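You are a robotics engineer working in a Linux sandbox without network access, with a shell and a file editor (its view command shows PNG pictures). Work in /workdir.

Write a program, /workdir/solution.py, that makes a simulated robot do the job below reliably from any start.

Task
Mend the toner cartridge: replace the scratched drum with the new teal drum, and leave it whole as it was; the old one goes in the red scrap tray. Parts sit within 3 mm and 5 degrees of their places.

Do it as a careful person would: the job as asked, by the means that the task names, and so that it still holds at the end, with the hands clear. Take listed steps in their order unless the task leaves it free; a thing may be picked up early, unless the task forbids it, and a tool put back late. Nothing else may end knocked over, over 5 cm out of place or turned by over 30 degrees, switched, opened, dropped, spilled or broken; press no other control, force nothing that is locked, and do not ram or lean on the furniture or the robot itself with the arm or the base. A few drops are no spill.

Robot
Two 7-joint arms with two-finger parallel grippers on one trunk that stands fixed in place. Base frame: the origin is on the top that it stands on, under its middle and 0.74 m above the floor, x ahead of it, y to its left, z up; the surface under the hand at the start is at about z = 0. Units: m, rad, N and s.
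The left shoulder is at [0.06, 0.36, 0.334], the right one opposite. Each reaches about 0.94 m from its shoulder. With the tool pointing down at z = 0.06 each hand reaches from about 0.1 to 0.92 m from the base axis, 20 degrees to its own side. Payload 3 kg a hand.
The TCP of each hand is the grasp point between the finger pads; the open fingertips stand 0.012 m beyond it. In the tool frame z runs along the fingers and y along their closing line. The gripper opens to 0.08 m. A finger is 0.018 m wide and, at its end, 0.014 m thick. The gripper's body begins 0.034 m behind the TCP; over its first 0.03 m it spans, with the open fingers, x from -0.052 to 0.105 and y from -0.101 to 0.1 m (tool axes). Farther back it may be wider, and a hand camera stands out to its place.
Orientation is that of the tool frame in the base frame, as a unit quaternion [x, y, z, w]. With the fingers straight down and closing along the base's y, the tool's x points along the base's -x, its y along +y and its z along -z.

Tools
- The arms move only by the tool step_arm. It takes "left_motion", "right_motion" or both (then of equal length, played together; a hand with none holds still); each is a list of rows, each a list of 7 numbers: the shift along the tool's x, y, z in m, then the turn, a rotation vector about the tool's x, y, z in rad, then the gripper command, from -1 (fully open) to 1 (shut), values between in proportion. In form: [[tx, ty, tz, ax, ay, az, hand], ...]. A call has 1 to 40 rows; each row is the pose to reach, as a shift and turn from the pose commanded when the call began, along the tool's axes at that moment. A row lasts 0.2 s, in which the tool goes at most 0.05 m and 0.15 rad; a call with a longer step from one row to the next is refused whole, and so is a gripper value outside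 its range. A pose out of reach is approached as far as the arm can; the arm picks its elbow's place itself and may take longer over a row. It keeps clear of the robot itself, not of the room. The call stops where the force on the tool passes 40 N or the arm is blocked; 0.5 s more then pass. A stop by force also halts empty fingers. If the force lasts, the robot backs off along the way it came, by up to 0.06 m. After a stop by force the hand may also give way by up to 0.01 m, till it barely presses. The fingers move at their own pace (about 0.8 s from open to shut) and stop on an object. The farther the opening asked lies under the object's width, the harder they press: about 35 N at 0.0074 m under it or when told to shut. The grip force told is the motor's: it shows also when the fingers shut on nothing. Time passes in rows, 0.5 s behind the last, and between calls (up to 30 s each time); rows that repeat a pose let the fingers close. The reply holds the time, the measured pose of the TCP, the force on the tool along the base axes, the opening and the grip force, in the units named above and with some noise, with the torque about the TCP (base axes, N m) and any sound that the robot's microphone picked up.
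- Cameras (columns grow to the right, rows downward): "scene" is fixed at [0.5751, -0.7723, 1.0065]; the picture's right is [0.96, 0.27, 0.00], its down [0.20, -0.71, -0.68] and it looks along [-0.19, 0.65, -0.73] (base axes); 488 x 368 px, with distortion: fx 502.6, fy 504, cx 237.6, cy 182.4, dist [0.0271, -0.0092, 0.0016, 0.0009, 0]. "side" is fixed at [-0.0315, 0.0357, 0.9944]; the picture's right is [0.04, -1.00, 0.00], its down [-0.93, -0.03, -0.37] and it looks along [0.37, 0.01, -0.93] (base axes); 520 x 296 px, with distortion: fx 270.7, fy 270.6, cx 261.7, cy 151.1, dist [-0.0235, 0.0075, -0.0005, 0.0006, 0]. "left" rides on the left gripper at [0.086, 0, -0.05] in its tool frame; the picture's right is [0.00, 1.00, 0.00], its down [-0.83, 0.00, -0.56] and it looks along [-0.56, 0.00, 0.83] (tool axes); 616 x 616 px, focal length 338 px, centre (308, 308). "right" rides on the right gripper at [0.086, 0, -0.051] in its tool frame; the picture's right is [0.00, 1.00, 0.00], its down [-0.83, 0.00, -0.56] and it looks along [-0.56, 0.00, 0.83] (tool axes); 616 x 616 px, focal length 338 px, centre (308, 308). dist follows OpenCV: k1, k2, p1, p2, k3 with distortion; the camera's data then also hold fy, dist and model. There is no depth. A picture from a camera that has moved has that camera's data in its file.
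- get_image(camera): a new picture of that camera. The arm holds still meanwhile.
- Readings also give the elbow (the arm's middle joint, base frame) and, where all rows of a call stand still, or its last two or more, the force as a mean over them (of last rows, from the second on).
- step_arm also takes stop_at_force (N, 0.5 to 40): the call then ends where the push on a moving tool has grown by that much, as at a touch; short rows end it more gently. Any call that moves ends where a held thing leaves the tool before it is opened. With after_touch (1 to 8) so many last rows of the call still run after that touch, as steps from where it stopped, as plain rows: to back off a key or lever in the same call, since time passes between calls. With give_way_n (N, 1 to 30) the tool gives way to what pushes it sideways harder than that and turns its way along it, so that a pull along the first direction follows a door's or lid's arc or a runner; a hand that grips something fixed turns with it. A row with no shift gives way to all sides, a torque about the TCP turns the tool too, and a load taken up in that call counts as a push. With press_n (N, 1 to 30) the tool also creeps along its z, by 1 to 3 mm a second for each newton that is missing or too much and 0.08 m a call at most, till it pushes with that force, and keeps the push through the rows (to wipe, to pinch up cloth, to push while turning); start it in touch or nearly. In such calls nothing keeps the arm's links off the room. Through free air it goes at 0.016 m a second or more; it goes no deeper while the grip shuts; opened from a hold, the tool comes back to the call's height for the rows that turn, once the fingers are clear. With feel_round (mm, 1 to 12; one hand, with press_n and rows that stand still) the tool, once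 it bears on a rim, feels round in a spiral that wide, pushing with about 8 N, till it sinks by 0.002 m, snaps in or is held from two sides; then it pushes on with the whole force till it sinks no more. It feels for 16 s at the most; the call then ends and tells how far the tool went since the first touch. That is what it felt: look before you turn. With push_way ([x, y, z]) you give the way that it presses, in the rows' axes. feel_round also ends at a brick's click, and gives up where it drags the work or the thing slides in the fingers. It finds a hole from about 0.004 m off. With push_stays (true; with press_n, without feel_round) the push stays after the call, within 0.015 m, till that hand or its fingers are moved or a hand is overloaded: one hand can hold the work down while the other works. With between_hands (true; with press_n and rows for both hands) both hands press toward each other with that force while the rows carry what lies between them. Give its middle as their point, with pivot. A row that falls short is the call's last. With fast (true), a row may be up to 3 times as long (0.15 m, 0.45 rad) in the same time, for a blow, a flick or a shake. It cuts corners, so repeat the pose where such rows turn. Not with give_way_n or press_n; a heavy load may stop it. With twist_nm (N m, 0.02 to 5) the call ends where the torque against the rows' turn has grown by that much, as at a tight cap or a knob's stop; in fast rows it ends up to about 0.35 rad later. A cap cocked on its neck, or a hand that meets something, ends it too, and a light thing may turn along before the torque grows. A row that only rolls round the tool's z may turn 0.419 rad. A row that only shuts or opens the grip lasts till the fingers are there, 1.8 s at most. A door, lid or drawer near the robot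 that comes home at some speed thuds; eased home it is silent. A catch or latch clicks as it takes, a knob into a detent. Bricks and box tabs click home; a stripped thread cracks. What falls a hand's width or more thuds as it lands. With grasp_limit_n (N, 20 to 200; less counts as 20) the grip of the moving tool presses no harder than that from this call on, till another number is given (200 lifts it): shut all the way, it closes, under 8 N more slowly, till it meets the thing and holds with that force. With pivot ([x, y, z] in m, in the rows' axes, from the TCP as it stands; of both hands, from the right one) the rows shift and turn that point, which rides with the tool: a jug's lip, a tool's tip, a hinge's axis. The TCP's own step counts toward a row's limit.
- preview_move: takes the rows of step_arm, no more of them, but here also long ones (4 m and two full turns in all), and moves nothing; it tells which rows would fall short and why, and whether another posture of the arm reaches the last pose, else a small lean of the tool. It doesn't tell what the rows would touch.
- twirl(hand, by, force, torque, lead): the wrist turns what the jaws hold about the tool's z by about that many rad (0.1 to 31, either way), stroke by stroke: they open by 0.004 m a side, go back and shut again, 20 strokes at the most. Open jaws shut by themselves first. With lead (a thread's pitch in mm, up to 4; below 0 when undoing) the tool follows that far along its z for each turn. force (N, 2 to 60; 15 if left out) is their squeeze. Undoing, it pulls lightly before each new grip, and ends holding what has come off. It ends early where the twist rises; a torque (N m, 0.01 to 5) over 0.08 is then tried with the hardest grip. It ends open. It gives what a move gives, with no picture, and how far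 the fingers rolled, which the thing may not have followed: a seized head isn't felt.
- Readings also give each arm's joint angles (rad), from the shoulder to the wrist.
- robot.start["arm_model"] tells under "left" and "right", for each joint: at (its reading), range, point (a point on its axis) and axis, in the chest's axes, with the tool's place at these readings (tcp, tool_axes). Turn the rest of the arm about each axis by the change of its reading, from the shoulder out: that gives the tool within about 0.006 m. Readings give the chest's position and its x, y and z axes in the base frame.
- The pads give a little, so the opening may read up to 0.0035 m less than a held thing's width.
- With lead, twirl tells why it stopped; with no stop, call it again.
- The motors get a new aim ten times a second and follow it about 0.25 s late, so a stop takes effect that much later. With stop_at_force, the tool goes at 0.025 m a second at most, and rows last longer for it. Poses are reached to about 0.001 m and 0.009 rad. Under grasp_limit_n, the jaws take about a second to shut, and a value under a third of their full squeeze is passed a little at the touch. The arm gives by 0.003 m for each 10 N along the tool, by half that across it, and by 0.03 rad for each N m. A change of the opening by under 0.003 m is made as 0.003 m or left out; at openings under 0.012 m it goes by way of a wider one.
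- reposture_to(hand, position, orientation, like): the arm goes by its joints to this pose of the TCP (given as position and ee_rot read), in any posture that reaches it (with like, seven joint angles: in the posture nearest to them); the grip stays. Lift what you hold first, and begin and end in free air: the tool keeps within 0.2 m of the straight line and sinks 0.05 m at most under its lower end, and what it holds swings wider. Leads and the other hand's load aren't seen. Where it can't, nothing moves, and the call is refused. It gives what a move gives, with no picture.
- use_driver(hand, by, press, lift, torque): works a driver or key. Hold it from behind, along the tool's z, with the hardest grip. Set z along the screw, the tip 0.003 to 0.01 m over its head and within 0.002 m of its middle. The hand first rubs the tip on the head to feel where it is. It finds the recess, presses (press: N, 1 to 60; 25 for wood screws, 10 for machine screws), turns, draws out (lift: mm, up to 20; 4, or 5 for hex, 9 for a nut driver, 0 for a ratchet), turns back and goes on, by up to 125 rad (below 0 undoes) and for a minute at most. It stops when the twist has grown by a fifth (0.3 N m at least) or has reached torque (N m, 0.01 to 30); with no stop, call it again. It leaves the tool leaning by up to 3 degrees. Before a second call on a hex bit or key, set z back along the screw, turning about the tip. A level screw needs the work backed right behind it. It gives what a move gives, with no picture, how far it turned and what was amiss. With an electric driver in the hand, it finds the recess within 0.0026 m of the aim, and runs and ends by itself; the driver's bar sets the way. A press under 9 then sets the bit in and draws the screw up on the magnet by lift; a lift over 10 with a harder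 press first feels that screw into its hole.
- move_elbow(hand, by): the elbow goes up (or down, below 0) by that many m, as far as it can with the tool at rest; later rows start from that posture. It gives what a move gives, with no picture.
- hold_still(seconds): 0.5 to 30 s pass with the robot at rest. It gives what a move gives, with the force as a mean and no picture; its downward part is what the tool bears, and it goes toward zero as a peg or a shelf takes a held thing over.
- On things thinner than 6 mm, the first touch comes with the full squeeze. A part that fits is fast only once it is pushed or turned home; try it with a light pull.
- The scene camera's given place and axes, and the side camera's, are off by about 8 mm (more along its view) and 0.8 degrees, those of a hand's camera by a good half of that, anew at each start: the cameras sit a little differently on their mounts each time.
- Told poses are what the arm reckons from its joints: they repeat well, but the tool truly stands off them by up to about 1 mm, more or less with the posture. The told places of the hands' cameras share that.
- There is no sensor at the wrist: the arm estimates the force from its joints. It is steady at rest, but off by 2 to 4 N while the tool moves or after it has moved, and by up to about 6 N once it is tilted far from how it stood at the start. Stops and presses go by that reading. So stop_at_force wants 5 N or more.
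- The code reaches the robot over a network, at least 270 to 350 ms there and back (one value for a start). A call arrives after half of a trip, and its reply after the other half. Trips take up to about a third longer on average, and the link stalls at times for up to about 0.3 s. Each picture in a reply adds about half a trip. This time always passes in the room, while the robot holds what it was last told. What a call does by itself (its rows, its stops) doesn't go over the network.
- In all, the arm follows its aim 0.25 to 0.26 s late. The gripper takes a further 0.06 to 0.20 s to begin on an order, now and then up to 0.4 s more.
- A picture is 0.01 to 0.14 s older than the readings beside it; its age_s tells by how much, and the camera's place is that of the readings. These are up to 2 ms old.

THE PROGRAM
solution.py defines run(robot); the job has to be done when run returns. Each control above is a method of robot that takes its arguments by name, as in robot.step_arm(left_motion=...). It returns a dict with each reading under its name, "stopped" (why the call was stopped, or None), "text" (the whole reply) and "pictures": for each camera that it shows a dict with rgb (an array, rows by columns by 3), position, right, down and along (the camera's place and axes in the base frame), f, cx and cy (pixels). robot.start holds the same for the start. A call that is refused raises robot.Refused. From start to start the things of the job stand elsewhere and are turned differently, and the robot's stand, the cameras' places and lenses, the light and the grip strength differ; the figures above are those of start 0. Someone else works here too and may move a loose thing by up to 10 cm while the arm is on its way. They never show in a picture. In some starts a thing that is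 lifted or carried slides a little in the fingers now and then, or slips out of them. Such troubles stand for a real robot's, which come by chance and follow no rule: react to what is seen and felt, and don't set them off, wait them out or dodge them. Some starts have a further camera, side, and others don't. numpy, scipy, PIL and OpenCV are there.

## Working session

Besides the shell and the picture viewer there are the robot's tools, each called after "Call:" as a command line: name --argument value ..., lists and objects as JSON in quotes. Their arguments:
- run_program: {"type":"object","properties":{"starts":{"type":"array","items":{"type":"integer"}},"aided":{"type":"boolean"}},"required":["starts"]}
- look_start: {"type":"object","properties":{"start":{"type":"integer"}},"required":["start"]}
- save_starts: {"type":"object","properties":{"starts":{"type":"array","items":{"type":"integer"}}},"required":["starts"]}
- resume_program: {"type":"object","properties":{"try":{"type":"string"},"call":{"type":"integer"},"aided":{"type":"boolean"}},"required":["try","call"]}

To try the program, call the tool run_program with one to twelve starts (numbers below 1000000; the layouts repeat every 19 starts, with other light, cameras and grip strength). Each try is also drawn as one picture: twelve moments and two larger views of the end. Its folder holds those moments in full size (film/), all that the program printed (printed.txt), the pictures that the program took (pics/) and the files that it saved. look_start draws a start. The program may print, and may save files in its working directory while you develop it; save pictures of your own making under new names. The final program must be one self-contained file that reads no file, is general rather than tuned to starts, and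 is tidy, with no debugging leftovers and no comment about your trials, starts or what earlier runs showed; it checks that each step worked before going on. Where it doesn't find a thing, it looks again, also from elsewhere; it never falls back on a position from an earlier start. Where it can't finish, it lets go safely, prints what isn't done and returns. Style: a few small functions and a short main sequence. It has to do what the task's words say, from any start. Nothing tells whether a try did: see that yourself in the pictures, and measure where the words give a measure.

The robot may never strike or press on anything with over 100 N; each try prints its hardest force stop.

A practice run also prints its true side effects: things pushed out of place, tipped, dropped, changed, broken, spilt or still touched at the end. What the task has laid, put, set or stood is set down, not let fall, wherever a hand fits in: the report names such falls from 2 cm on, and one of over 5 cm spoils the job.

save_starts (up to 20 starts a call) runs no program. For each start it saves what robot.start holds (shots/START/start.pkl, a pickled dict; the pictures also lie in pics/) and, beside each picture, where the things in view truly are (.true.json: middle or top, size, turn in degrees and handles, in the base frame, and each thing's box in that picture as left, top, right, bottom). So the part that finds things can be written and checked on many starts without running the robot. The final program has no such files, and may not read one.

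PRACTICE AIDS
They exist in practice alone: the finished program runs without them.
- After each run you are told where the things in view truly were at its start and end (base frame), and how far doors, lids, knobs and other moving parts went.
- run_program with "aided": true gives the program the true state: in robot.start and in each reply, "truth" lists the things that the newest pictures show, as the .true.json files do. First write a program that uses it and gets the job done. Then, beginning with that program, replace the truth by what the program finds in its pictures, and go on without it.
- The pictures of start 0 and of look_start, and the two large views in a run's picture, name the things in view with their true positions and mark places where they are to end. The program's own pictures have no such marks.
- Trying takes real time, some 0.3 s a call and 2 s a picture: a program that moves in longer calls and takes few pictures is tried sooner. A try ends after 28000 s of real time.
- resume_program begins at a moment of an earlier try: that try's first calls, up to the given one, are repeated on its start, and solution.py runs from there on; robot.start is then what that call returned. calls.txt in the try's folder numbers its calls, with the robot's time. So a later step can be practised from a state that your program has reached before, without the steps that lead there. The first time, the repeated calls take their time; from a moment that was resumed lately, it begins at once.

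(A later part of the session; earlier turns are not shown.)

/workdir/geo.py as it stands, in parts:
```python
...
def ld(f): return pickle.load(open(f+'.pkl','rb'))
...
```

```bash
cd /workdir && cat > main.py <<'EOF'
"""Replace the drum of a toner cartridge.

The right hand looks and handles every part, the left hand holds the cartridge down while
a part is pulled off. A spot is (x, y, heading) on the table; a pose is (x, y, z, yaw, lean,
roll) of a hand. Lengths are in metres and angles in degrees. The cartridge's own spot lies
under the middle of its drum, with the hopper along its x and the drum along its y.
"""
import itertools
from collections import namedtuple

import cv2
import numpy as np
from scipy.ndimage import gaussian_filter1d, map_coordinates
from scipy.optimize import least_squares
from scipy.spatial.transform import Rotation as Rot


class Trouble(Exception):
    """A step did not work."""


# ---------------------------------------------------------------- geometry

def attitude(yaw, lean, roll):
    """Fingers down, turned about the vertical, leaned about the closing line and rolled."""
    return Rot.from_euler("ZYX", [yaw, 180 + lean, roll], degrees=True)


def placed(points, spot):
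    """Points given from a spot, in the base frame."""
    return Rot.from_euler("z", spot[2], degrees=True).apply(points) + [spot[0], spot[1], 0]


def beside(spot, x, y, heading=0.0):
    return np.array([*placed([x, y, 0], spot)[:2], spot[2] + heading])


def pose_at(spot, x, y, z, yaw=90.0, lean=0.0, roll=0.0):
    return np.array([*placed([x, y, z], spot), spot[2] + yaw, lean, roll])


def raised(pose, by):
    return pose + [0, 0, by, 0, 0, 0]


def at_height(pose, z):
    return raised(pose, z - pose[2])


def box(width, length, low, high):
    return np.array(list(itertools.product((-width / 2, width / 2), (-length / 2, length / 2), (low, high))))


def tube(radius, length):
    turns = np.radians(np.arange(0, 360, 15))
    return np.array([[radius * np.cos(a), y, radius * np.sin(a)] for a in turns for y in (-length / 2, length / 2)])


# ---------------------------------------------------------------- seeing

# shape: corners of the outline about the thing's level; hue, saturation, value: ranges of its
# colour; cue: weights of red, green and blue by which it stands out from what is around it.
Look = namedtuple("Look", "shape hue saturation value cue")
GUARD = Look(box(0.0577, 0.2444, -0.0105, 0), (10, 32), (150, 255), (50, 255), (1, 0, -1))
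TEAL = Look(tube(0.0113, 0.2256), (140, 195), (105, 255), (35, 255), (-1, 1, 0))
TRAY = Look(box(0.084, 0.31, -0.03, 0), (-20, 17), (75, 200), (30, 200), (1, -1, 0))
LABEL = Look(box(0.0246, 0.0845, 0, 0), (-60, 300), (0, 90), (140, 255), (1, 1, 1))
CAP = Look(box(0.011, 0.026, 0, 0), (-60, 300), (0, 110), (130, 255), (1, 1, 1))

MAP_CORNER, MAP_CELL = np.array([-0.1, -0.35]), 0.001
MAP = MAP_CORNER + MAP_CELL * np.mgrid[:700, :950].T


class View:
    """A picture of the hand camera, with the camera's place corrected for how it sits on its mount."""

    def __init__(self, picture, mount):
        axes = np.array([picture["right"], picture["down"], picture["along"]]).T
        self.origin = picture["position"] + axes @ mount[:3]
        self.axes = axes @ Rot.from_rotvec(mount[3:]).as_matrix()
        self.rgb, self.f = picture["rgb"], picture["f"]
        self.centre = np.array([picture["cx"], picture["cy"]]) - 0.5

    def pixels(self, points):
        seen = (points - self.origin) @ self.axes
        return seen[..., :2] / np.maximum(seen[..., 2:], 1e-3) * self.f + self.centre

    def rays(self, pixels):
        rays = np.c_[(pixels - self.centre) / self.f, np.ones(len(pixels))] @ self.axes.T
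        return rays / np.linalg.norm(rays, axis=1, keepdims=True)

    def plan(self, level):
        """The picture as a map of the plane at that height."""
        pixels = self.pixels(np.dstack([MAP, np.full(MAP.shape[:2], level)]))
        return cv2.remap(self.rgb, pixels.astype(np.float32), None, cv2.INTER_LINEAR)


def calibrate(pictures):
    """The shift and turn of the camera on its mount at which the rays to common features meet."""
    sift = cv2.SIFT_create(3000, contrastThreshold=0.012)
    features = [sift.detectAndCompute(cv2.cvtColor(p["rgb"], cv2.COLOR_RGB2GRAY), None) for p in pictures]
    pairs = []
    for (i, (keys_a, marks_a)), (j, (keys_b, marks_b)) in itertools.combinations(enumerate(features), 2):
        matches = [m for m, n in cv2.BFMatcher().knnMatch(marks_a, marks_b, k=2) if m.distance < 0.75 * n.distance]
        both = np.array([keys_a[m.queryIdx].pt + keys_b[m.trainIdx].pt for m in matches]).reshape(-1, 4)
        pairs.append((i, j, both[np.linalg.norm(both[:, :2] - both[:, 2:], axis=1) > 4]))

    def misses(mount):
        views, out = [View(p, mount) for p in pictures], [mount[:3] / 0.01, mount[3:] / 0.02]
        for i, j, both in pairs:
            a, b, base = views[i].rays(both[:, :2]), views[j].rays(both[:, 2:]), views[j].origin - views[i].origin
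            across_a, across_b = np.cross(base, a), np.cross(base, b)
            out.append(views[i].f * (across_a * b).sum(1) / np.sqrt((across_a ** 2 + across_b ** 2).sum(1)))
        return np.concatenate(out)

    mount = np.zeros(6)
    for scale in (6, 2, 0.5):
        mount = least_squares(misses, mount, loss="cauchy", f_scale=scale, x_scale=0.01).x
    return mount


def blobs(view, look, level):
    """Spots of the patches that have a thing's colour and size, the best fit first."""
    hue, saturation, value = cv2.split(cv2.cvtColor(view.plan(level), cv2.COLOR_RGB2HSV_FULL).astype(float))
    mask = np.ones(hue.shape, bool)
    for channel, (low, high) in (((hue * 360 / 256 + 60) % 360 - 60, look.hue), (saturation, look.saturation), (value, look.value)):
        mask &= (low <= channel) & (channel <= high)
    mask = cv2.morphologyEx(mask.astype(np.uint8), cv2.MORPH_CLOSE, np.ones((3, 3)))
    mask = cv2.morphologyEx(mask, cv2.MORPH_OPEN, np.ones((3, 3)))
    size, found = np.ptp(look.shape, axis=0)[:2], []
    for contour in cv2.findContours(mask, cv2.RETR_EXTERNAL, cv2.CHAIN_APPROX_SIMPLE)[0]:
        middle, sides, angle = cv2.minAreaRect(contour)
        misfit = np.max(abs(np.sort(sides) * MAP_CELL - size) / (0.008 + 0.12 * size))
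        if misfit < 1:
            heading = (angle + 90 * (sides[0] > sides[1]) + 90) % 180 - 90
            found.append((misfit, [*(MAP_CORNER + MAP_CELL * np.array(middle)), heading]))
    return [np.array(spot) for _, spot in sorted(found)]


def rim(pixels):
    """Points along the hull of these pixels, as weights of the pixels, and the outward normals there."""
    hull = cv2.convexHull(pixels.astype(np.float32), returnPoints=False).ravel()
    weights, normals, unit = [], [], np.eye(len(pixels))
    for a, b in zip(hull, np.roll(hull, -1)):
        side = pixels[b] - pixels[a]
        length = np.linalg.norm(side)
        count = int(min(40, length / 2 + 0.5))
        for share in (np.arange(count) + 0.5) / max(count, 1):
            weights.append((1 - share) * unit[a] + share * unit[b])
            normals.append([side[1] / length, -side[0] / length])
    return np.array(weights), np.array(normals)


def outline(view, look, level, spot):
    """Fit a thing's outline to the edges in the picture: its spot, and the share of the outline that fits."""
    cue, shape = view.rgb @ np.array(look.cue, float), look.shape + [0, 0, level]
    for reach in (9, 4, 2):
        weights, normals = rim(view.pixels(placed(shape, spot)))
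        points, steps = weights @ shape, np.arange(-reach - 2, reach + 2.1, 0.25)
        lines = view.pixels(placed(points, spot))[:, None] + steps[:, None] * normals[:, None]
        profiles = map_coordinates(cue, [lines[..., 1], lines[..., 0]], order=1, cval=np.nan)
        falls = np.nan_to_num(-gaussian_filter1d(profiles, 3, order=1, axis=1))[:, 8:-8]
        edges = lines[np.arange(len(lines)), falls.argmax(1) + 8]
        clear = falls.max(1) > max(1.0, 0.35 * np.percentile(falls.max(1), 75))
        if clear.sum() < 10:
            return spot, 0.0
        fit = least_squares(lambda s: ((view.pixels(placed(points, s)) - edges) * normals).sum(1)[clear],
                            spot, loss="cauchy", f_scale=0.4, x_scale=[0.01, 0.01, 1])
        spot = fit.x
    return spot, (abs(fit.fun) < 1.2).sum() / len(points)


def find(view, look, level, near=None, within=0.12):
    """The spot of a thing in this view, or None."""
    for spot in blobs(view, look, level):
        if near is None or np.linalg.norm(spot[:2] - near[:2]) < within:
            spot, share = outline(view, look, level, spot)
            if near is None or share > 0.5:
                return spot
    return None


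def footprint(spot, width, length):
    """A mask of the map that covers this rectangle."""
    corners = (placed(box(width, length, 0, 0), spot)[:, :2] - MAP_CORNER) / MAP_CELL
    mask = np.zeros(MAP.shape[:2], np.uint8)
    return cv2.fillConvexPoly(mask, cv2.convexHull(corners.astype(np.int32)), 1) > 0


def bare_table(view):
    """A mask of the map where the view shows plain table."""
    plan = cv2.GaussianBlur(view.plan(0).astype(np.float32), (0, 0), 2) + 1
    light = np.log(plan.mean(2))
    tint = plan / plan.sum(2, keepdims=True)
    plain = np.hypot(*np.gradient(light)) < 0.02
    greyish = plain & (np.ptp(tint, axis=2) < 0.1) & (plan.mean(2) > 40) & (np.hypot(*(MAP - [0.2, 0.1]).T).T < 0.3)
    return plain & (abs(tint - np.median(tint[greyish], axis=0)).max(2) < 0.02) & (abs(light - np.median(light[greyish])) < 0.45)


# ---------------------------------------------------------------- moving

class Hand:
    def __init__(self, robot, side):
        self.robot, self.side, self.pose = robot, side, np.zeros(6)
        self.read(robot.start)
        self.width, self.load = min(self.opening, 0.08), None

    def read(self, reply):
        self.reply, self.opening = reply, reply[self.side + "_opening"]
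        self.rot = Rot.from_quat(reply[self.side + "_ee_rot"])
        yaw, lean, roll = (self.rot * attitude(0, 0, 0)).as_euler("ZYX", degrees=True)
        yaw += 360 * round((self.pose[3] - yaw) / 360)
        self.pose = np.array([*reply[self.side + "_position"], yaw, lean, -roll])

    def rows(self, way, step, turn=7.0):
        rows, last, back = [], self.pose, self.rot.inv()
        for pose in np.array(way, float):
            count = int(max(np.linalg.norm((pose - last)[:3]) / step, np.linalg.norm((pose - last)[3:]) / turn)) + 1
            for p in np.linspace(last, pose, count + 1)[1:]:
                rows.append([*back.apply(p[:3] - self.pose[:3]), *(back * attitude(*p[3:])).as_rotvec(), 1 - self.width / 0.04])
            last = pose
        return np.array(rows).tolist()

    def play(self, rows, **options):
        self.read(self.robot.step_arm(**{self.side + "_motion": rows}, **options))
        if self.load and self.opening < self.load - 0.006:
            self.load = None
            raise Trouble("a part slipped out of the fingers")
        if self.reply["stopped"] and "stop_at_force" not in options:
            raise Trouble(f"the {self.side} hand was stopped: {self.reply['stopped']}")
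        return self.reply["text"]

    def reaches(self, *way):
        reply = self.robot.preview_move(**{self.side + "_motion": self.rows(way, 0.06, 15)})
        return "every row is in reach" in reply["text"]

    def move(self, *way, step=0.04):
        rows = self.rows(way, step)
        if len(rows) <= 40:
            return self.play(rows)
        parts = way if len(way) > 1 else ((self.pose + way[0]) / 2, way[0])
        return "".join(self.move(pose, step=step) for pose in parts)

    def settle(self, pose):
        """Correct what the last move left over."""
        for _ in range(4):
            if np.all(abs(self.pose - pose) < [3e-4, 3e-4, 6e-4, 0.15, 0.3, 0.3]):
                return
            self.move(pose)
        if np.linalg.norm((self.pose - pose)[:3]) > 0.002:
            raise Trouble(f"the {self.side} hand cannot reach its place")

    def travel(self, pose, height):
        """Up to that height, across, and down to the pose."""
        self.move(at_height(self.pose, max(height, self.pose[2])), at_height(pose, max(height, pose[2])), pose)

    def lower(self, to, force=6):
        """Go straight down, slowly, till something pushes back."""
        return self.play(self.rows([at_height(self.pose, to)], 0.0015)[:40], stop_at_force=force)

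    def jaws(self, width):
        self.width, self.load = width, None
        self.play(self.rows([self.pose], 1) * 4)


# ---------------------------------------------------------------- the job

PARK = np.array([0.5, 0.4, 0.45, 0, 0, 0])
OVERVIEW = np.array([0.28, 0.08, 0.30, 90, 25, 0])
SURVEY = [(0.36, 0.05, 0.28, 0, 15, 0), OVERVIEW, (0.26, 0.05, 0.28, 180, 10, 0),
          (0.28, 0.0, 0.17, 90, -5, 0), (0.2, 0.08, 0.14, 90, 15, 0), (0.3, 0.25, 0.25, 90, 10, 0)]
HOPPER_X, HOPPER_TOP = 0.0612, 0.0498
GUARD_X, GUARD_TOP, GUARD_LAID, FIN = 0.009, 0.0535, 0.0125, 0.0185
CAP_Y, CAP_SEAT, CAP_HEIGHT, CAP_REST = 0.133, 0.037, 0.018, 0.085
AXIS, CRADLE_AXIS, RADIUS, DRUM_GRIP = 0.034, 0.026, 0.012, 0.0065
CAP_LEAN = {1: -15, -1: 0}
BRACE = {0: (0.110, 36, 45, -17), 1: (-0.036, -30, 46, 10), -1: (0.040, -7, 38, 6)}


def cap_grip(spot, foot, end):
    lean = CAP_LEAN[end]
    return pose_at(spot, 0, 0.008 * np.sin(np.radians(lean)), foot + 0.0195, lean=lean)


class Job:
    def __init__(self, robot):
        self.robot, self.left, self.right = robot, Hand(robot, "left"), Hand(robot, "right")

    def picture(self):
        return self.robot.get_image(camera="right")["pictures"]["right"]

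    def survey(self):
        for hand in (self.left, self.right):
            hand.width = 0.08
            hand.move(at_height(hand.pose, 0.4))
        self.left.width = 0
        self.left.move(PARK)
        pictures = []
        for pose in SURVEY:
            self.right.travel(np.array(pose), max(pose[2], self.right.pose[2]))
            pictures.append(self.picture())
        self.mount = calibrate(pictures)
        self.views = [View(p, self.mount) for p in pictures]

    def look(self, spot, level):
        self.right.width = 0.08
        heading = np.clip(spot[2], -20, 20) if abs(spot[2]) < 45 else spot[2]
        self.right.travel(np.array([np.clip(spot[0], 0.16, 0.36), spot[1], level + 0.11, 90 + heading, 15, 0]), 0.12)
        return View(self.picture(), self.mount)

    def glimpse(self, look, level):
        for view in self.views:
            spot = find(view, look, level)
            if spot is not None:
                return spot
        raise Trouble("a thing of the job is not to be seen")

    def locate(self, look, level, near):
        for _ in range(3):
            spot = find(self.look(near, level), look, level, near)
            if spot is not None:
                spot[2] += 180 * round((near[2] - spot[2]) / 180)
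                if np.linalg.norm(spot[:2] - near[:2]) < 0.015:
                    return spot
                near = spot
        raise Trouble("not found")

    def find_cartridge(self):
        self.body = beside(self.locate(LABEL, HOPPER_TOP, beside(self.body, HOPPER_X, 0)), -HOPPER_X, 0)

    def grasp(self, pose, size, spare=0.012):
        hand = self.right
        hand.width = size + spare
        hand.travel(raised(pose, 0.03), 0.11)
        hand.settle(raised(pose, 0.03))
        hand.play(hand.rows([pose], 0.004), stop_at_force=12)
        hand.settle(pose)
        hand.jaws(0)
        if abs(hand.opening - size) > 0.003:
            raise Trouble("the grasp missed")
        hand.load = hand.opening

    def release(self):
        hand = self.right
        hand.jaws(hand.opening + 0.01)
        hand.move(raised(hand.pose, 0.04), step=0.015)

    def set_down(self, pose, height, force=6, depth=0.004):
        hand = self.right
        hand.travel(raised(pose, 0.018), height)
        hand.settle(raised(pose, 0.018))
        return hand.lower(pose[2] - depth, force)

    def pull_off(self, which):
        y, yaw, lean, roll = BRACE[which]
        left, right = self.left, self.right
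        tip = pose_at(self.body, 0.058, y, HOPPER_TOP, yaw, lean, roll)
        along = attitude(*tip[3:]).apply([0, 0, 1])
        over = raised(tip - [*(0.012 * along), 0, 0, 0], 0.024)
        back = over - [*(0.13 * along), 0, 0, 0]
        high = at_height(back, 0.32)
        left.move(high, back, over)
        left.settle(over)
        left.lower(over[2] - 0.026)
        left.play(left.rows([left.pose], 1) * 8, press_n=28, push_way=left.rot.inv().apply([0, 0, -1]).tolist(), push_stays=True)
        heard = right.move(raised(right.pose, 0.014), step=0.002)
        left.move(raised(over, 0.005), back, high, PARK)
        if "pop" not in heard:
            raise Trouble("a part did not come off")

    def make_room(self):
        for shift in (0, -0.015, -0.03, -0.04):
            body = beside(self.body, -0.003, shift + 0.004)
            grips = [cap_grip(beside(body, 0, end * CAP_Y), CAP_SEAT, end) for end in (1, -1)]
            if all(self.right.reaches(raised(g, 0.06), g) for g in grips):
                break
        self.home = self.body
        if shift:
            self.grasp(pose_at(self.body, GUARD_X, 0, GUARD_TOP + FIN), 0.0133, 0.025)
            self.slide(beside(self.body, 0, shift))
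            self.release()
            self.find_cartridge()

    def slide(self, to):
        self.right.move(pose_at(to, GUARD_X, 0, self.right.pose[2]), step=0.004)
        self.body = to

    def free_place(self):
        bare = np.any([bare_table(view) for view in self.views], axis=0)
        known = footprint(beside(self.body, 0.028, 0), 0.11, 0.29) | footprint(self.tray, 0.09, 0.315) | footprint(self.spare, 0.06, 0.27)
        room = cv2.distanceTransform((bare & ~known).astype(np.uint8), cv2.DIST_L2, 3) * MAP_CELL
        self.maps = bare, known
        spots = np.array(list(itertools.product(np.arange(0.04, 0.34, 0.005), np.arange(-0.2, 0.42, 0.01), (0, 90))))
        spine = np.outer(np.linspace(-0.11, 0.11, 23), [0, 1, 0])
        cells = np.array([(placed(spine, s)[:, :2] - MAP_CORNER) / MAP_CELL for s in spots]).astype(int)
        gaps = room[cells[..., 1], cells[..., 0]].min(1) - 0.029
        merit = np.minimum(gaps, 0.015) - 0.03 * np.linalg.norm(spots[:, :2] - self.body[:2], axis=1)
        tried = []
        for spot in spots[[i for i in np.argsort(-merit) if gaps[i] > 0.004]]:
            if all(np.linalg.norm(spot - t) > 0.025 for t in tried):
                tried.append(spot)
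                grip = pose_at(beside(spot, 0, 0) - [0.008, 0, 0], 0, 0, GUARD_LAID + FIN)
                if self.right.reaches(at_height(grip, 0.11), grip):
                    return spot
        raise Trouble("there is no free place for the guard")

    def take_guard_off(self):
        self.laid = self.free_place()
        self.grasp(pose_at(self.body, GUARD_X, 0, GUARD_TOP + FIN), 0.0133, 0.025)
        self.pull_off(0)
        self.set_down(pose_at(self.laid, 0, 0, GUARD_LAID + FIN), 0.13 if self.laid[2] else 0.10)
        self.release()

    def take_cap_off(self, end):
        self.find_cartridge()
        self.grasp(cap_grip(beside(self.body, 0, end * CAP_Y), CAP_SEAT, end), 0.0251)
        self.pull_off(end)
        self.set_down(cap_grip(beside(self.body, HOPPER_X, end * CAP_REST), HOPPER_TOP, end), 0.09)
        self.release()

    def drum_grip(self, spot, level):
        for along, lean in ((0, 0), (0.015, 0), (0.03, 0), (0.045, 0), (0.06, 0), (-0.06, 0)):
            grip = pose_at(spot, 0, along, level + DRUM_GRIP, lean=lean)
            if self.right.reaches(at_height(grip, 0.11), grip - [0.003, 0.003, 0, 0, 0, 0]):
                return along
        raise Trouble("the drum is out of reach")

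    def scrap_old_drum(self):
        self.tray = self.locate(TRAY, 0.03, self.tray)
        self.find_cartridge()
        along = self.drum_grip(self.body, AXIS)
        self.grasp(pose_at(self.body, 0, along, AXIS + DRUM_GRIP), 0.0225, 0.0095)
        self.right.move(raised(self.right.pose, 0.025), step=0.005)
        self.set_down(pose_at(self.tray, -0.005, along, 0.004 + RADIUS + DRUM_GRIP, roll=0), 0.105)
        self.release()

    def fit_new_drum(self):
        self.find_cartridge()
        level = CRADLE_AXIS
        self.spare = self.locate(TEAL, level, self.spare)
        along = self.drum_grip(self.spare, level)
        self.grasp(pose_at(self.spare, 0, along, level + DRUM_GRIP), 0.0225, 0.0095)
        self.right.move(raised(self.right.pose, 0.02), step=0.005)
        self.set_down(pose_at(self.body, 0, along, AXIS + DRUM_GRIP), 0.105)
        self.release()

    def fit_cap(self, end):
        self.find_cartridge()
        self.grasp(cap_grip(beside(self.body, HOPPER_X, end * CAP_REST), HOPPER_TOP, end), 0.0251)
        heard = self.set_down(cap_grip(beside(self.body, 0, end * CAP_Y), CAP_SEAT, end), 0.09, 20, 0.008)
        self.release()
        if "snap" not in heard:
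            raise Trouble("cap did not snap")

    def fit_guard(self):
        self.find_cartridge()
        self.laid = self.locate(GUARD, GUARD_LAID, self.laid)
        self.grasp(pose_at(self.laid, 0, 0, GUARD_LAID + FIN), 0.0133, 0.025)
        heard = self.set_down(pose_at(self.body, GUARD_X, 0, GUARD_TOP + FIN), 0.13 if self.laid[2] else 0.10, 24, 0.01)
        if "snap" in heard and np.linalg.norm((self.home - self.body)[:2]) > 0.01:
            self.slide(self.home)
        self.release()
        if "snap" not in heard:
            raise Trouble("guard did not snap")


def run(robot):
    job = Job(robot)
    try:
        job.survey()
        job.body = beside(job.glimpse(GUARD, GUARD_TOP), -GUARD_X, 0)
        job.tray, job.spare = job.glimpse(TRAY, 0.03), job.glimpse(TEAL, CRADLE_AXIS)
        job.find_cartridge()
        job.make_room()
        job.take_guard_off()
        job.take_cap_off(1)
        job.take_cap_off(-1)
        job.scrap_old_drum()
        job.fit_new_drum()
        job.fit_cap(-1)
        job.fit_cap(1)
        job.fit_guard()
        job.right.travel(OVERVIEW, 0.2)
    except Trouble as trouble:
        print("Not done:", trouble)
EOF
cat > t1.py <<'EOF'
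exec(open('main.py').read())
import pickle,time
from geo import ld
np.set_printoptions(precision=1,suppress=True,linewidth=200)
M=pickle.load(open('mounts.pkl','rb')); ims=[]
for s,m in M.items():
    ps=[ld(f'runs/021_start{s}/v{i}') for i in range(6)]; vs=[View(p,m) for p in ps]
    T={t['name']:t for p in ps for t in p['truth']}
    X,Y=T['drum guard']['centre'][0]-0.009,T['drum guard']['centre'][1]
    d=T['new teal drum']; tr=T['red scrap tray']
    print(s)
    for n,l,z,t in (('guard',GUARD,GUARD_TOP,[X+0.009,Y,0]),('label',LABEL,HOPPER_TOP,[X+HOPPER_X,Y,0]),('teal',TEAL,d['centre'][2],[*d['centre'][:2],d['yaw']+90]),('tray',TRAY,0.03,[*tr['centre'][:2],tr['yaw']+90])):
        o=[]
        for v in vs:
            b=blobs(v,l,z)
            if b:
                sp,sh=outline(v,l,z,b[0]); o.append(f"{len(b)}{((sp-t)*[1000,1000,1])}{sh:.2f}")
            else: o.append('-')
        print('  ',n,*o)
    B=[bare_table(v) for v in vs]; bare=np.any(B,axis=0)
    pl=vs[1].plan(0)[...,::-1].copy(); pl[bare]=pl[bare]//2+np.array([0,100,0],np.uint8)
    ims.append(cv2.resize(pl.transpose(1,0,2)[::-1,::-1],None,fx=0.5,fy=0.5,interpolation=cv2.INTER_AREA))
cv2.imwrite('view/m.png',np.vstack([np.hstack(ims[:3]),np.hstack(ims[3:6]),np.hstack(ims[5:8])]))
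EOF
python3 t1.py
```

```text
0
   guard 1[-1.2  0.2  0.2]0.74 1[ 0.2  0.3 -0. ]1.00 1[-2.5  0.6  0.1]0.67 1[-1.9  1.2 -0.1]0.70 1[0.3 0.6 0. ]0.77 -
   label 2[-0.1  0.2  0.1]1.00 3[0.2 0.1 0.1]1.00 2[ 0.2  0.7 -0. ]1.00 2[ 0.4  0.2 -0.1]1.00 1[ 0.2  0.2 -0. ]1.00 -
   teal 1[-0.3  0.2  0.1]1.00 1[0.2 0.5 0.1]1.00 1[0.2 0.7 0.2]1.00 1[-0.6  8.4  0.2]0.73 1[0.2 0.7 0.2]0.94 -
   tray 1[-1.8  1.1 -0.2]0.42 1[ 1.7 -0.8 -0. ]0.40 - 1[-1.8 -5.  -0. ]0.23 - -
1
   guard - 1[-3.8 -0.2 -0.1]0.49 1[ 0.9  0.1 -0.1]0.67 1[ 0.7  0.1 -0.2]0.33 1[0.4 0.4 0.1]0.57 -
   label 1[172.9  -8.9   0.1]0.46 2[ 0.3 -0.5 -0. ]1.00 2[ 0.7 -0.1  0. ]1.00 2[ 0.6 -1.1 -0. ]0.99 1[-0.6 -1.2 -0. ]0.77 -
   teal 1[-0.3 -0.5 -0. ]1.00 1[ 0.1 -0.4 -0. ]1.00 1[ 0.2 -0.4  0. ]1.00 1[ 1.3 12.4 -0. ]0.75 1[-0.4  0.5  0. ]0.78 -
   tray 1[-0.7  0.6  0.1]0.67 1[ 0.5  0.1 -0.1]0.51 1[-0.5 -1.5  0. ]0.69 1[-1.4 -3.9 -0.1]0.39 - -
2
   guard 1[-1.9 -0.8 -0. ]0.75 1[-0.3 -0.6 -0.1]1.00 1[-0.9 -0.3 -0.1]0.71 1[-2.7  3.4 -0.1]0.51 1[-0.3 -0.3  0. ]0.87 -
   label 2[-0.9 -0.6  0. ]1.00 2[ 0.  -0.4  0.2]1.00 2[-0.6  0.1 -0.3]1.00 3[-0.5 -0.5  0. ]1.00 2[-0.1  0.2 -0. ]1.00 -
   teal 1[-0.1 -0.7  0.3]1.00 1[ 0.8 -0.6  0.2]1.00 1[ 0.1 -0.3  0.2]1.00 1[0.2 9.9 0.4]0.78 1[ 0.9 -0.5  0.3]0.80 -
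   tray 1[ 1.2 -1.   0. ]0.60 1[ 0.1 -0.7 -0.1]0.45 - 1[-1.9  0.4  0.1]0.25 1[-39.9  12.  -15.4]0.06 -
5
   guard - 1[-0.4  0.1  0. ]0.60 1[-5.3  0.9  0.1]0.63 1[-5.4  4.3 -0.2]0.48 1[-0.   0.6 -0. ]0.99 -
   label 2[-0.4  0.9 -0. ]1.00 2[-0.4  0.2  0. ]1.00 3[-0.4  0.8  0.1]1.00 4[ 0.2  0.4 -0.1]1.00 2[-0.1  0.7  0. ]1.00 -
   teal 1[0.1 0.5 0.3]1.00 1[0.1 0.1 0.4]1.00 1[0.3 0.6 0.4]1.00 1[0.8 3.7 0.3]0.85 1[0.8 1.1 0.4]0.73 -
   tray 1[ 0.3  0.7 -0.2]0.75 1[-0.3  0.3 -0. ]0.67 1[ 0.2  1.  -0.1]0.87 1[ 2.5  1.3 -0.2]0.51 - -
10
   guard 1[-1.6  0.4 -0. ]0.73 1[ 0.3  0.4 -0. ]1.00 1[-2.7  0.7 -0.1]0.69 1[-1.9  1.6 -0.1]0.43 1[ 0.3  0.8 -0.1]1.00 -
   label 2[-0.3  0.4  0.1]1.00 3[ 0.5  0.4 -0. ]1.00 3[ 0.   0.9 -0. ]1.00 3[0.1 0.6 0.1]1.00 1[ 0.1  0.7 -0.1]1.00 2[ 0.3  0.6 -0.1]1.00
   teal 1[-0.2  0.7 -0.2]1.00 1[ 0.5  0.8 -0.3]1.00 1[ 0.   1.2 -0.2]1.00 1[ 1.3 10.6 -0.2]0.73 1[ 0.3  1.1 -0.2]0.58 -
   tray 1[ 1.7 -0.4 -0.2]0.60 1[ 2.4  0.2 -0.2]0.58 - 1[-0.3 -2.3 -1.3]0.29 - -
12
   guard - 1[ 1.1 -0.6  0. ]0.72 1[-4.2 -0.2 -0.2]0.65 1[0.9 0.2 0.1]0.41 1[ 1.  -0.3  0. ]0.98 -
   label 2[ 0.7 -0.6 -0.1]1.00 2[ 1.2 -0.5 -0. ]1.00 2[ 0.9 -0.2 -0. ]1.00 2[ 0.9 -0.4  0.1]1.00 2[ 0.9 -0.4 -0.1]1.00 -
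   teal 1[ 1.2 -0.4  0.1]1.00 1[ 1.9 -0.6  0.1]1.00 1[ 1.5 -0.1  0.1]1.00 1[  -9.3 -146.7   -0.4]0.03 1[ 163.6 2274.6    1. ]0.00 -
   tray 1[ 0.3 -0.  -0.1]0.48 1[ 3.5 -0.3  0.6]0.55 1[1.3 0.3 0. ]0.48 1[ 2.4 -2.6  0. ]0.43 - -
13
   guard 1[-0.5  1.   0.1]0.84 1[-0.3  0.6  0.1]1.00 1[-0.4  1.3  0.3]0.76 1[-2.5  1.3 -0.1]0.66 1[-0.2  0.8  0.1]1.00 -
   label 2[-0.3  0.9  0.1]1.00 2[-0.1  0.8  0.1]1.00 2[-0.1  1.3 -0. ]1.00 2[0.2 0.6 0. ]1.00 2[-0.1  1.1  0. ]1.00 -
   teal - 1[0.1 0.6 0.2]0.99 1[0.  1.6 0.2]1.00 - 1[-0.1  0.3  0.2]0.73 -
   tray 1[-0.2  1.5  0.2]0.58 1[ 1.2  1.  -0.4]0.62 - 1[-0.3 -0.9 -0. ]0.28 1[1092.3 -329.8  -10.3]0.00 -
6
   guard - 1[-1.  -0.8 -0.1]0.51 1[-1.   0.  -0.1]0.65 1[ -1.5 -22.9  -0.1]0.32 1[-0.7 -0.1  0.1]0.98 -
   label 1[172.3  -7.8   0.2]0.47 2[-0.8 -0.6  0.1]1.00 2[-0.7  0.2  0.2]1.00 2[-1.   0.1  0.1]1.00 2[-0.6  0.2  0.1]1.00 -Traceback (most recent call last):
  File "/workdir/t1.py", line 17, in <module>
    sp,sh=outline(v,l,z,b[0]); o.append(f"{len(b)}{((sp-t)*[1000,1000,1])}{sh:.2f}")
          ~~~~~~~^^^^^^^^^^^^
  File "<string>", line 159, in outline
ValueError: matmul: Input operand 1 has a mismatch in its core dimension 0, with gufunc signature (n?,k),(k,m?)->(n?,m?) (size 48 is different from 0)
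```

View /workdir/view/m.png

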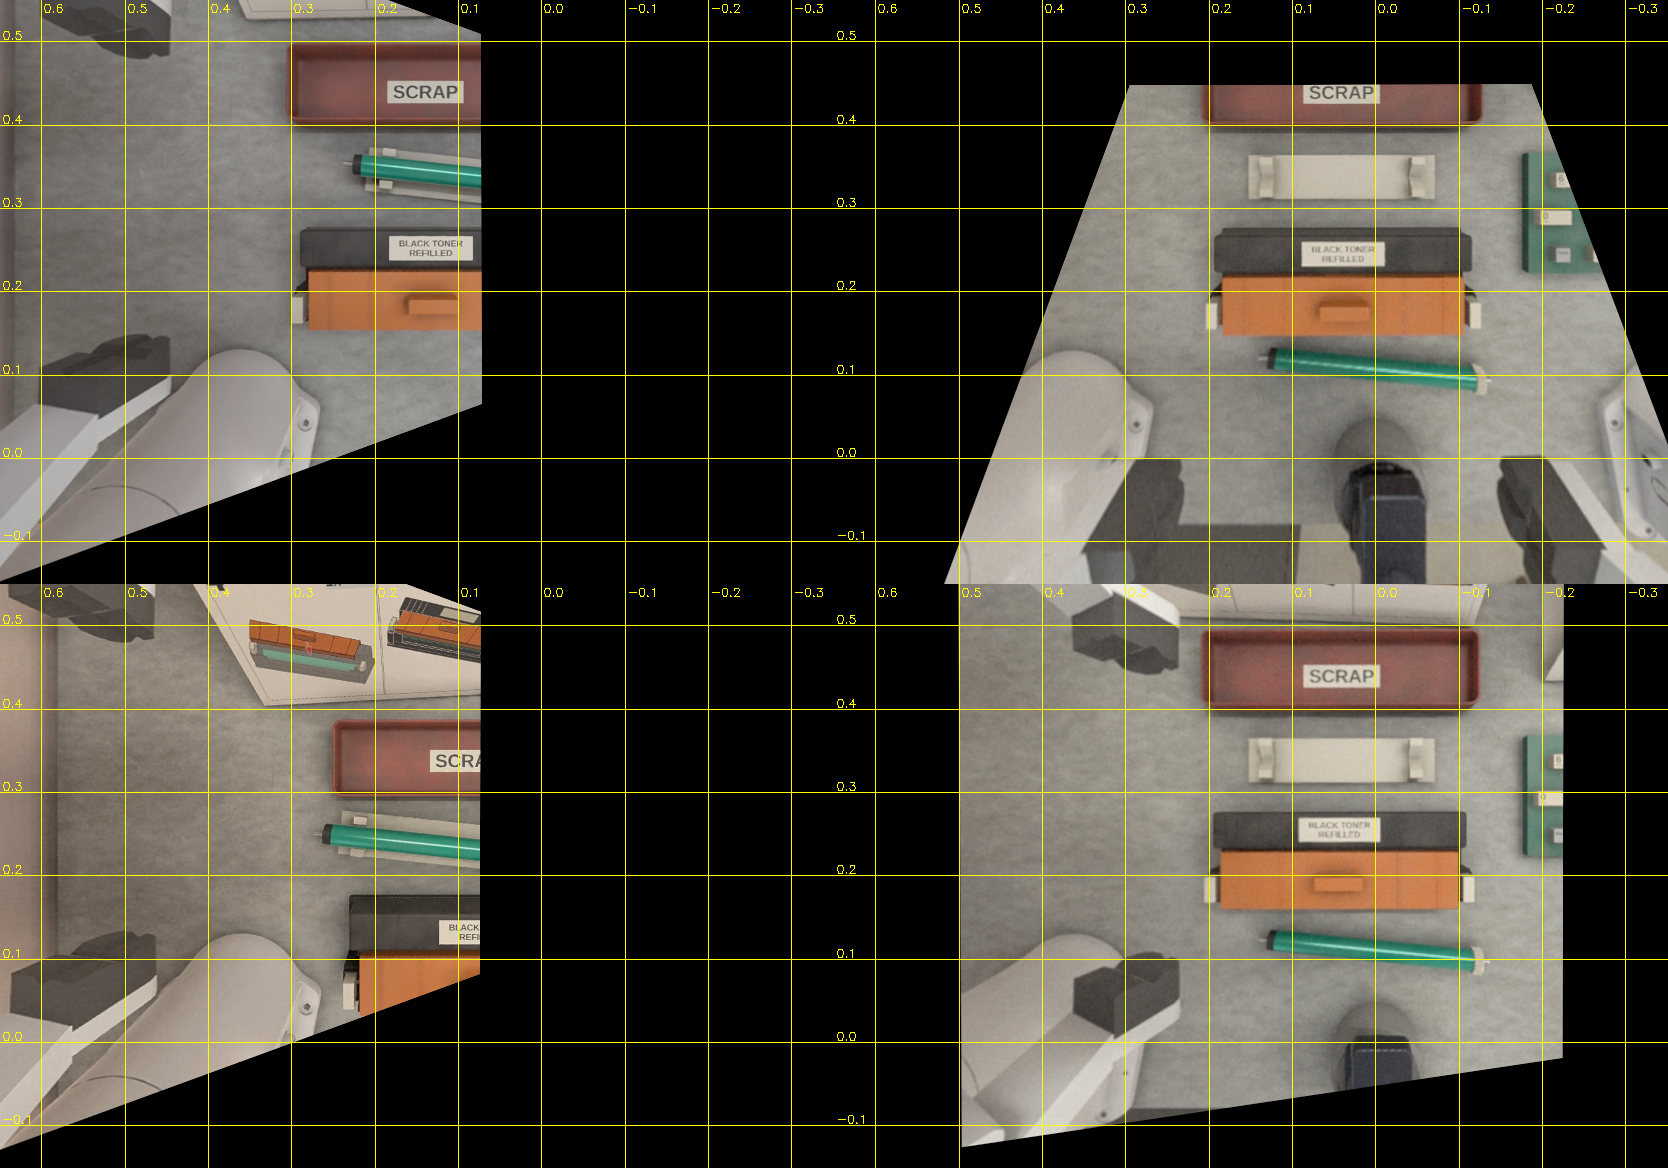

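```bash
cd /workdir && python3 - <<'EOF'
s=open('main.py').read()
s=s.replace('''        fit = least_squares(lambda s: ((view.pixels(placed(points, s)) - edges) * normals).sum(1)[clear],
                            spot, loss="cauchy", f_scale=0.4, x_scale=[0.01, 0.01, 1])
        spot = fit.x
    return spot, (abs(fit.fun) < 1.2).sum() / len(points)
''','''        play = np.array([0.008, 0.008, 5])
        fit = least_squares(lambda s: ((view.pixels(placed(points, s)) - edges) * normals).sum(1) * clear,
                            spot, bounds=(spot - play, spot + play), loss="cauchy", f_scale=0.4, x_scale=play)
        spot = fit.x
    fits, part = clear & (abs(fit.fun) < 1.2), np.trunc(points[:, 1] / shape[:, 1].max() * 1.001)
    return spot, min(fits[part == k].sum() / max(1, (part == k).sum()) for k in (-1, 0, 1))
''')
s=s.replace('''its spot, and the share of the outline that fits."""''','''its spot, and how well its ends and sides fit."""''')
open('main.py','w').write(s)
EOF
python3 t1.py | grep -v label
```

```text
0
   guard 1[-1.2  0.2  0.2]0.47 1[ 0.2  0.3 -0. ]1.00 1[ 0.7  0.7 -0.1]0.50 1[ 0.7  1.2 -0. ]0.50 1[0.3 0.6 0. ]0.17 -
   teal 1[-0.3  0.2  0.1]1.00 1[0.2 0.5 0.1]1.00 1[0.2 0.7 0.2]1.00 1[-0.6  8.5  0.2]0.00 1[0.1 0.7 0.2]0.88 -
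   tray 1[-1.8  1.1 -0.2]0.00 1[-0.8  0.8  0. ]0.00 - 1[-1.8 -5.  -0. ]0.00 - -
1
   guard - 1[ 0.8 -0.2 -0. ]0.03 1[-2.1  0.  -1.8]0.26 1[ 0.7  0.1 -0.2]0.00 1[-0.2  0.4  0. ]0.15 -
   teal 1[-0.3 -0.5 -0. ]1.00 1[ 0.1 -0.4 -0. ]1.00 1[ 0.2 -0.4  0. ]1.00 1[ 1.3 12.4 -0. ]0.00 1[-0.4  0.5 -0. ]0.42 -
   tray 1[-0.7 -2.   0.1]0.00 1[ 0.5  0.1 -0.1]0.11 1[-0.5 -1.5  0. ]0.00 1[-1.4 -3.9 -0.1]0.00 - -
2
   guard 1[-0.9 -0.8  0. ]0.54 1[-0.3 -0.6 -0.1]1.00 1[-0.9 -0.3 -0.1]0.50 1[-0.7 -0.1  0.1]0.15 1[-0.3 -0.3  0. ]0.53 -
   teal 1[-0.1 -0.7  0.3]1.00 1[ 0.8 -0.6  0.2]1.00 1[ 0.1 -0.3  0.2]1.00 1[0.2 9.9 0.4]0.00 1[ 0.9 -0.5  0.3]0.36 -
   tray 1[ 1.2 -1.   0. ]0.49 1[ 2.  -0.7 -0.1]0.20 - 1[-0.3  0.2 -1.3]0.23 1[-40.   11.9 -15.4]0.04 -
5
   guard - 1[-0.4  0.1  0. ]0.46 1[-5.2  0.9  0.2]0.50 1[ 0.3  0.6 -0.1]0.19 1[-0.   0.6 -0. ]0.97 -
   teal 1[0.1 0.5 0.3]1.00 1[0.1 0.1 0.4]1.00 1[0.3 0.6 0.4]1.00 1[0.8 3.7 0.3]0.33 1[0.8 1.1 0.4]0.00 -
   tray 1[-0.4  0.7 -0. ]0.62 1[ 0.4  0.2 -0.3]0.66 1[ 0.2  1.  -0.1]0.74 1[ 0.4  1.3 -0.2]0.28 - -
10
   guard 1[-0.3  0.4 -0. ]0.50 1[ 0.3  0.4 -0. ]1.00 1[ 0.   0.8 -0.1]0.50 1[0.  1.2 0. ]0.13 1[ 0.3  0.8 -0.1]1.00 -
   teal 1[-0.2  0.7 -0.2]1.00 1[ 0.5  0.8 -0.3]1.00 1[ 0.   1.2 -0.2]1.00 1[ 1.3 10.6 -0.2]0.00 1[ 0.3  1.1 -0.2]0.00 -
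   tray 1[ 1.7 -0.4 -0.2]0.47 1[ 2.4  0.2 -0.2]0.47 - 1[-0.2 -2.3 -1.2]0.00 - -
12
   guard - 1[ 1.1 -0.6  0. ]0.50 1[-4.2 -0.2 -0.2]0.50 1[0.9 0.2 0.1]0.35 1[ 1.  -0.3  0. ]0.95 -
   teal 1[ 1.2 -0.4  0.1]1.00 1[ 1.9 -0.6  0.1]1.00 1[ 1.5 -0.1  0.1]1.00 1[ 1.6 -0.8  0.3]0.00 1[ 3.7 25.8  0.2]0.00 -
   tray 1[ 0.3 -0.  -0.1]0.06 1[ 1.  -0.3  0. ]0.52 1[0.6 0.4 0.1]0.00 1[ 2.4 -2.6  0. ]0.00 - -
13
   guard 1[-0.5  1.   0.1]0.66 1[-0.3  0.6  0.1]1.00 1[-0.4  1.3  0.3]0.57 1[-0.1  1.3  0.1]0.50 1[-0.2  0.8  0.1]1.00 -
   teal - 1[0.1 0.6 0.2]0.99 1[0.  1.6 0.2]1.00 - 1[-0.1  0.3  0.2]0.37 -
   tray 1[ 0.8  1.3 -0.3]0.64 1[ 1.2  1.  -0.4]0.54 - 1[-0.3 -0.9 -0. ]0.00 1[-19.3   1.8  -1.8]0.00 -
6
   guard - 1[-4.7 -0.9  0. ]0.00 1[-1.   0.  -0.1]0.50 1[-1.5 -8.2 -0.1]0.00 1[-0.7 -0.1  0.1]0.94 -
   teal 1[-1.2 -0.   0. ]1.00 1[-0.7  0.2  0. ]1.00 1[-0.8  0.9  0. ]1.00 1[-1.   0.6  0.1]0.70 1[ 1.5 34.7  0.1]0.00 -
   tray 1[-1.1  0.1  0.2]0.74 1[-0.5  0.1  0.1]0.77 1[-0.8  0.9  0.1]0.12 1[0.2 1.  0.1]0.36 - -
```

View /workdir/view/m.png

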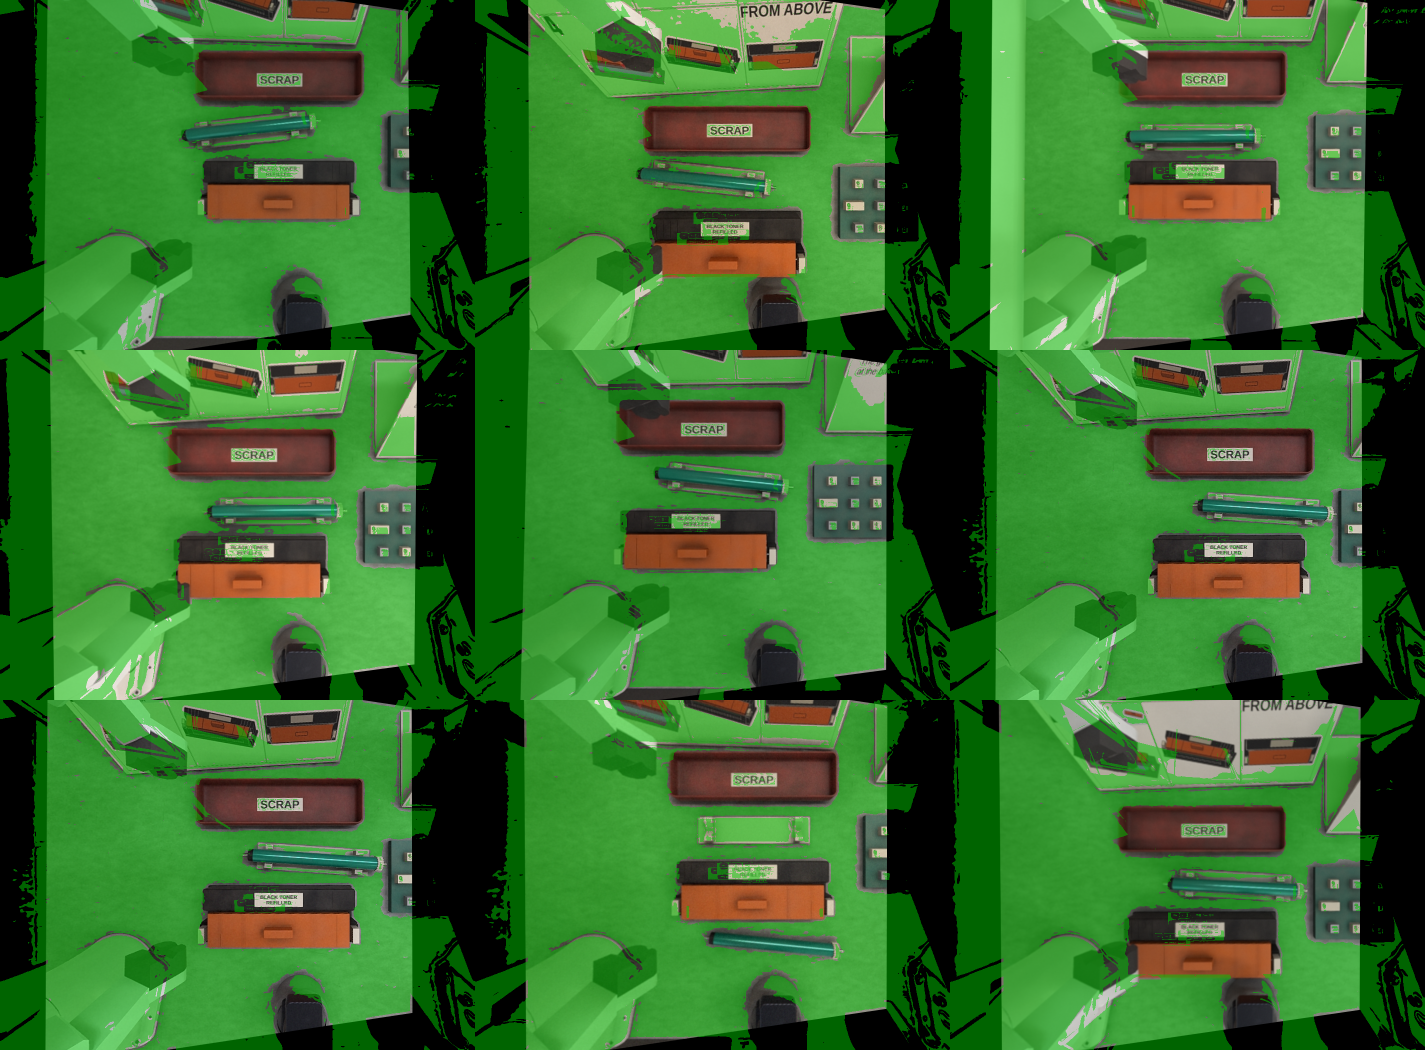

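```bash
cd /workdir && python3 - <<'EOF'
s=open('main.py').read()
a=s.index('def bare_table'); b=s.index('# ---------------------------------------------------------------- moving')
s=s[:a]+'''def bare_table(view):
    """A mask of the map where the view shows the table: the largest plain, grey stretch."""
    plan = cv2.GaussianBlur(view.plan(0).astype(np.float32), (0, 0), 2) + 1
    light = np.log(plan.mean(2))
    plain = (np.hypot(*np.gradient(light)) < 0.012) & (plan.min(2) > np.maximum(30, 0.65 * plan.max(2)))
    plain = cv2.morphologyEx(plain.astype(np.uint8), cv2.MORPH_CLOSE, np.ones((2, 2)))
    _, labels = cv2.connectedComponents(cv2.morphologyEx(plain, cv2.MORPH_OPEN, np.ones((17, 17))))
    middle = np.linalg.norm(MAP - [0.2, 0.1], axis=2) < 0.3
    table = labels == 1 + np.bincount(labels[middle], minlength=2)[1:].argmax()
    return table & (abs(light - np.median(light[table])) < 0.35)


'''+s[b:]
open('main.py','w').write(s)
EOF
python3 t1.py > /dev/null
```

```text
(no output)
```

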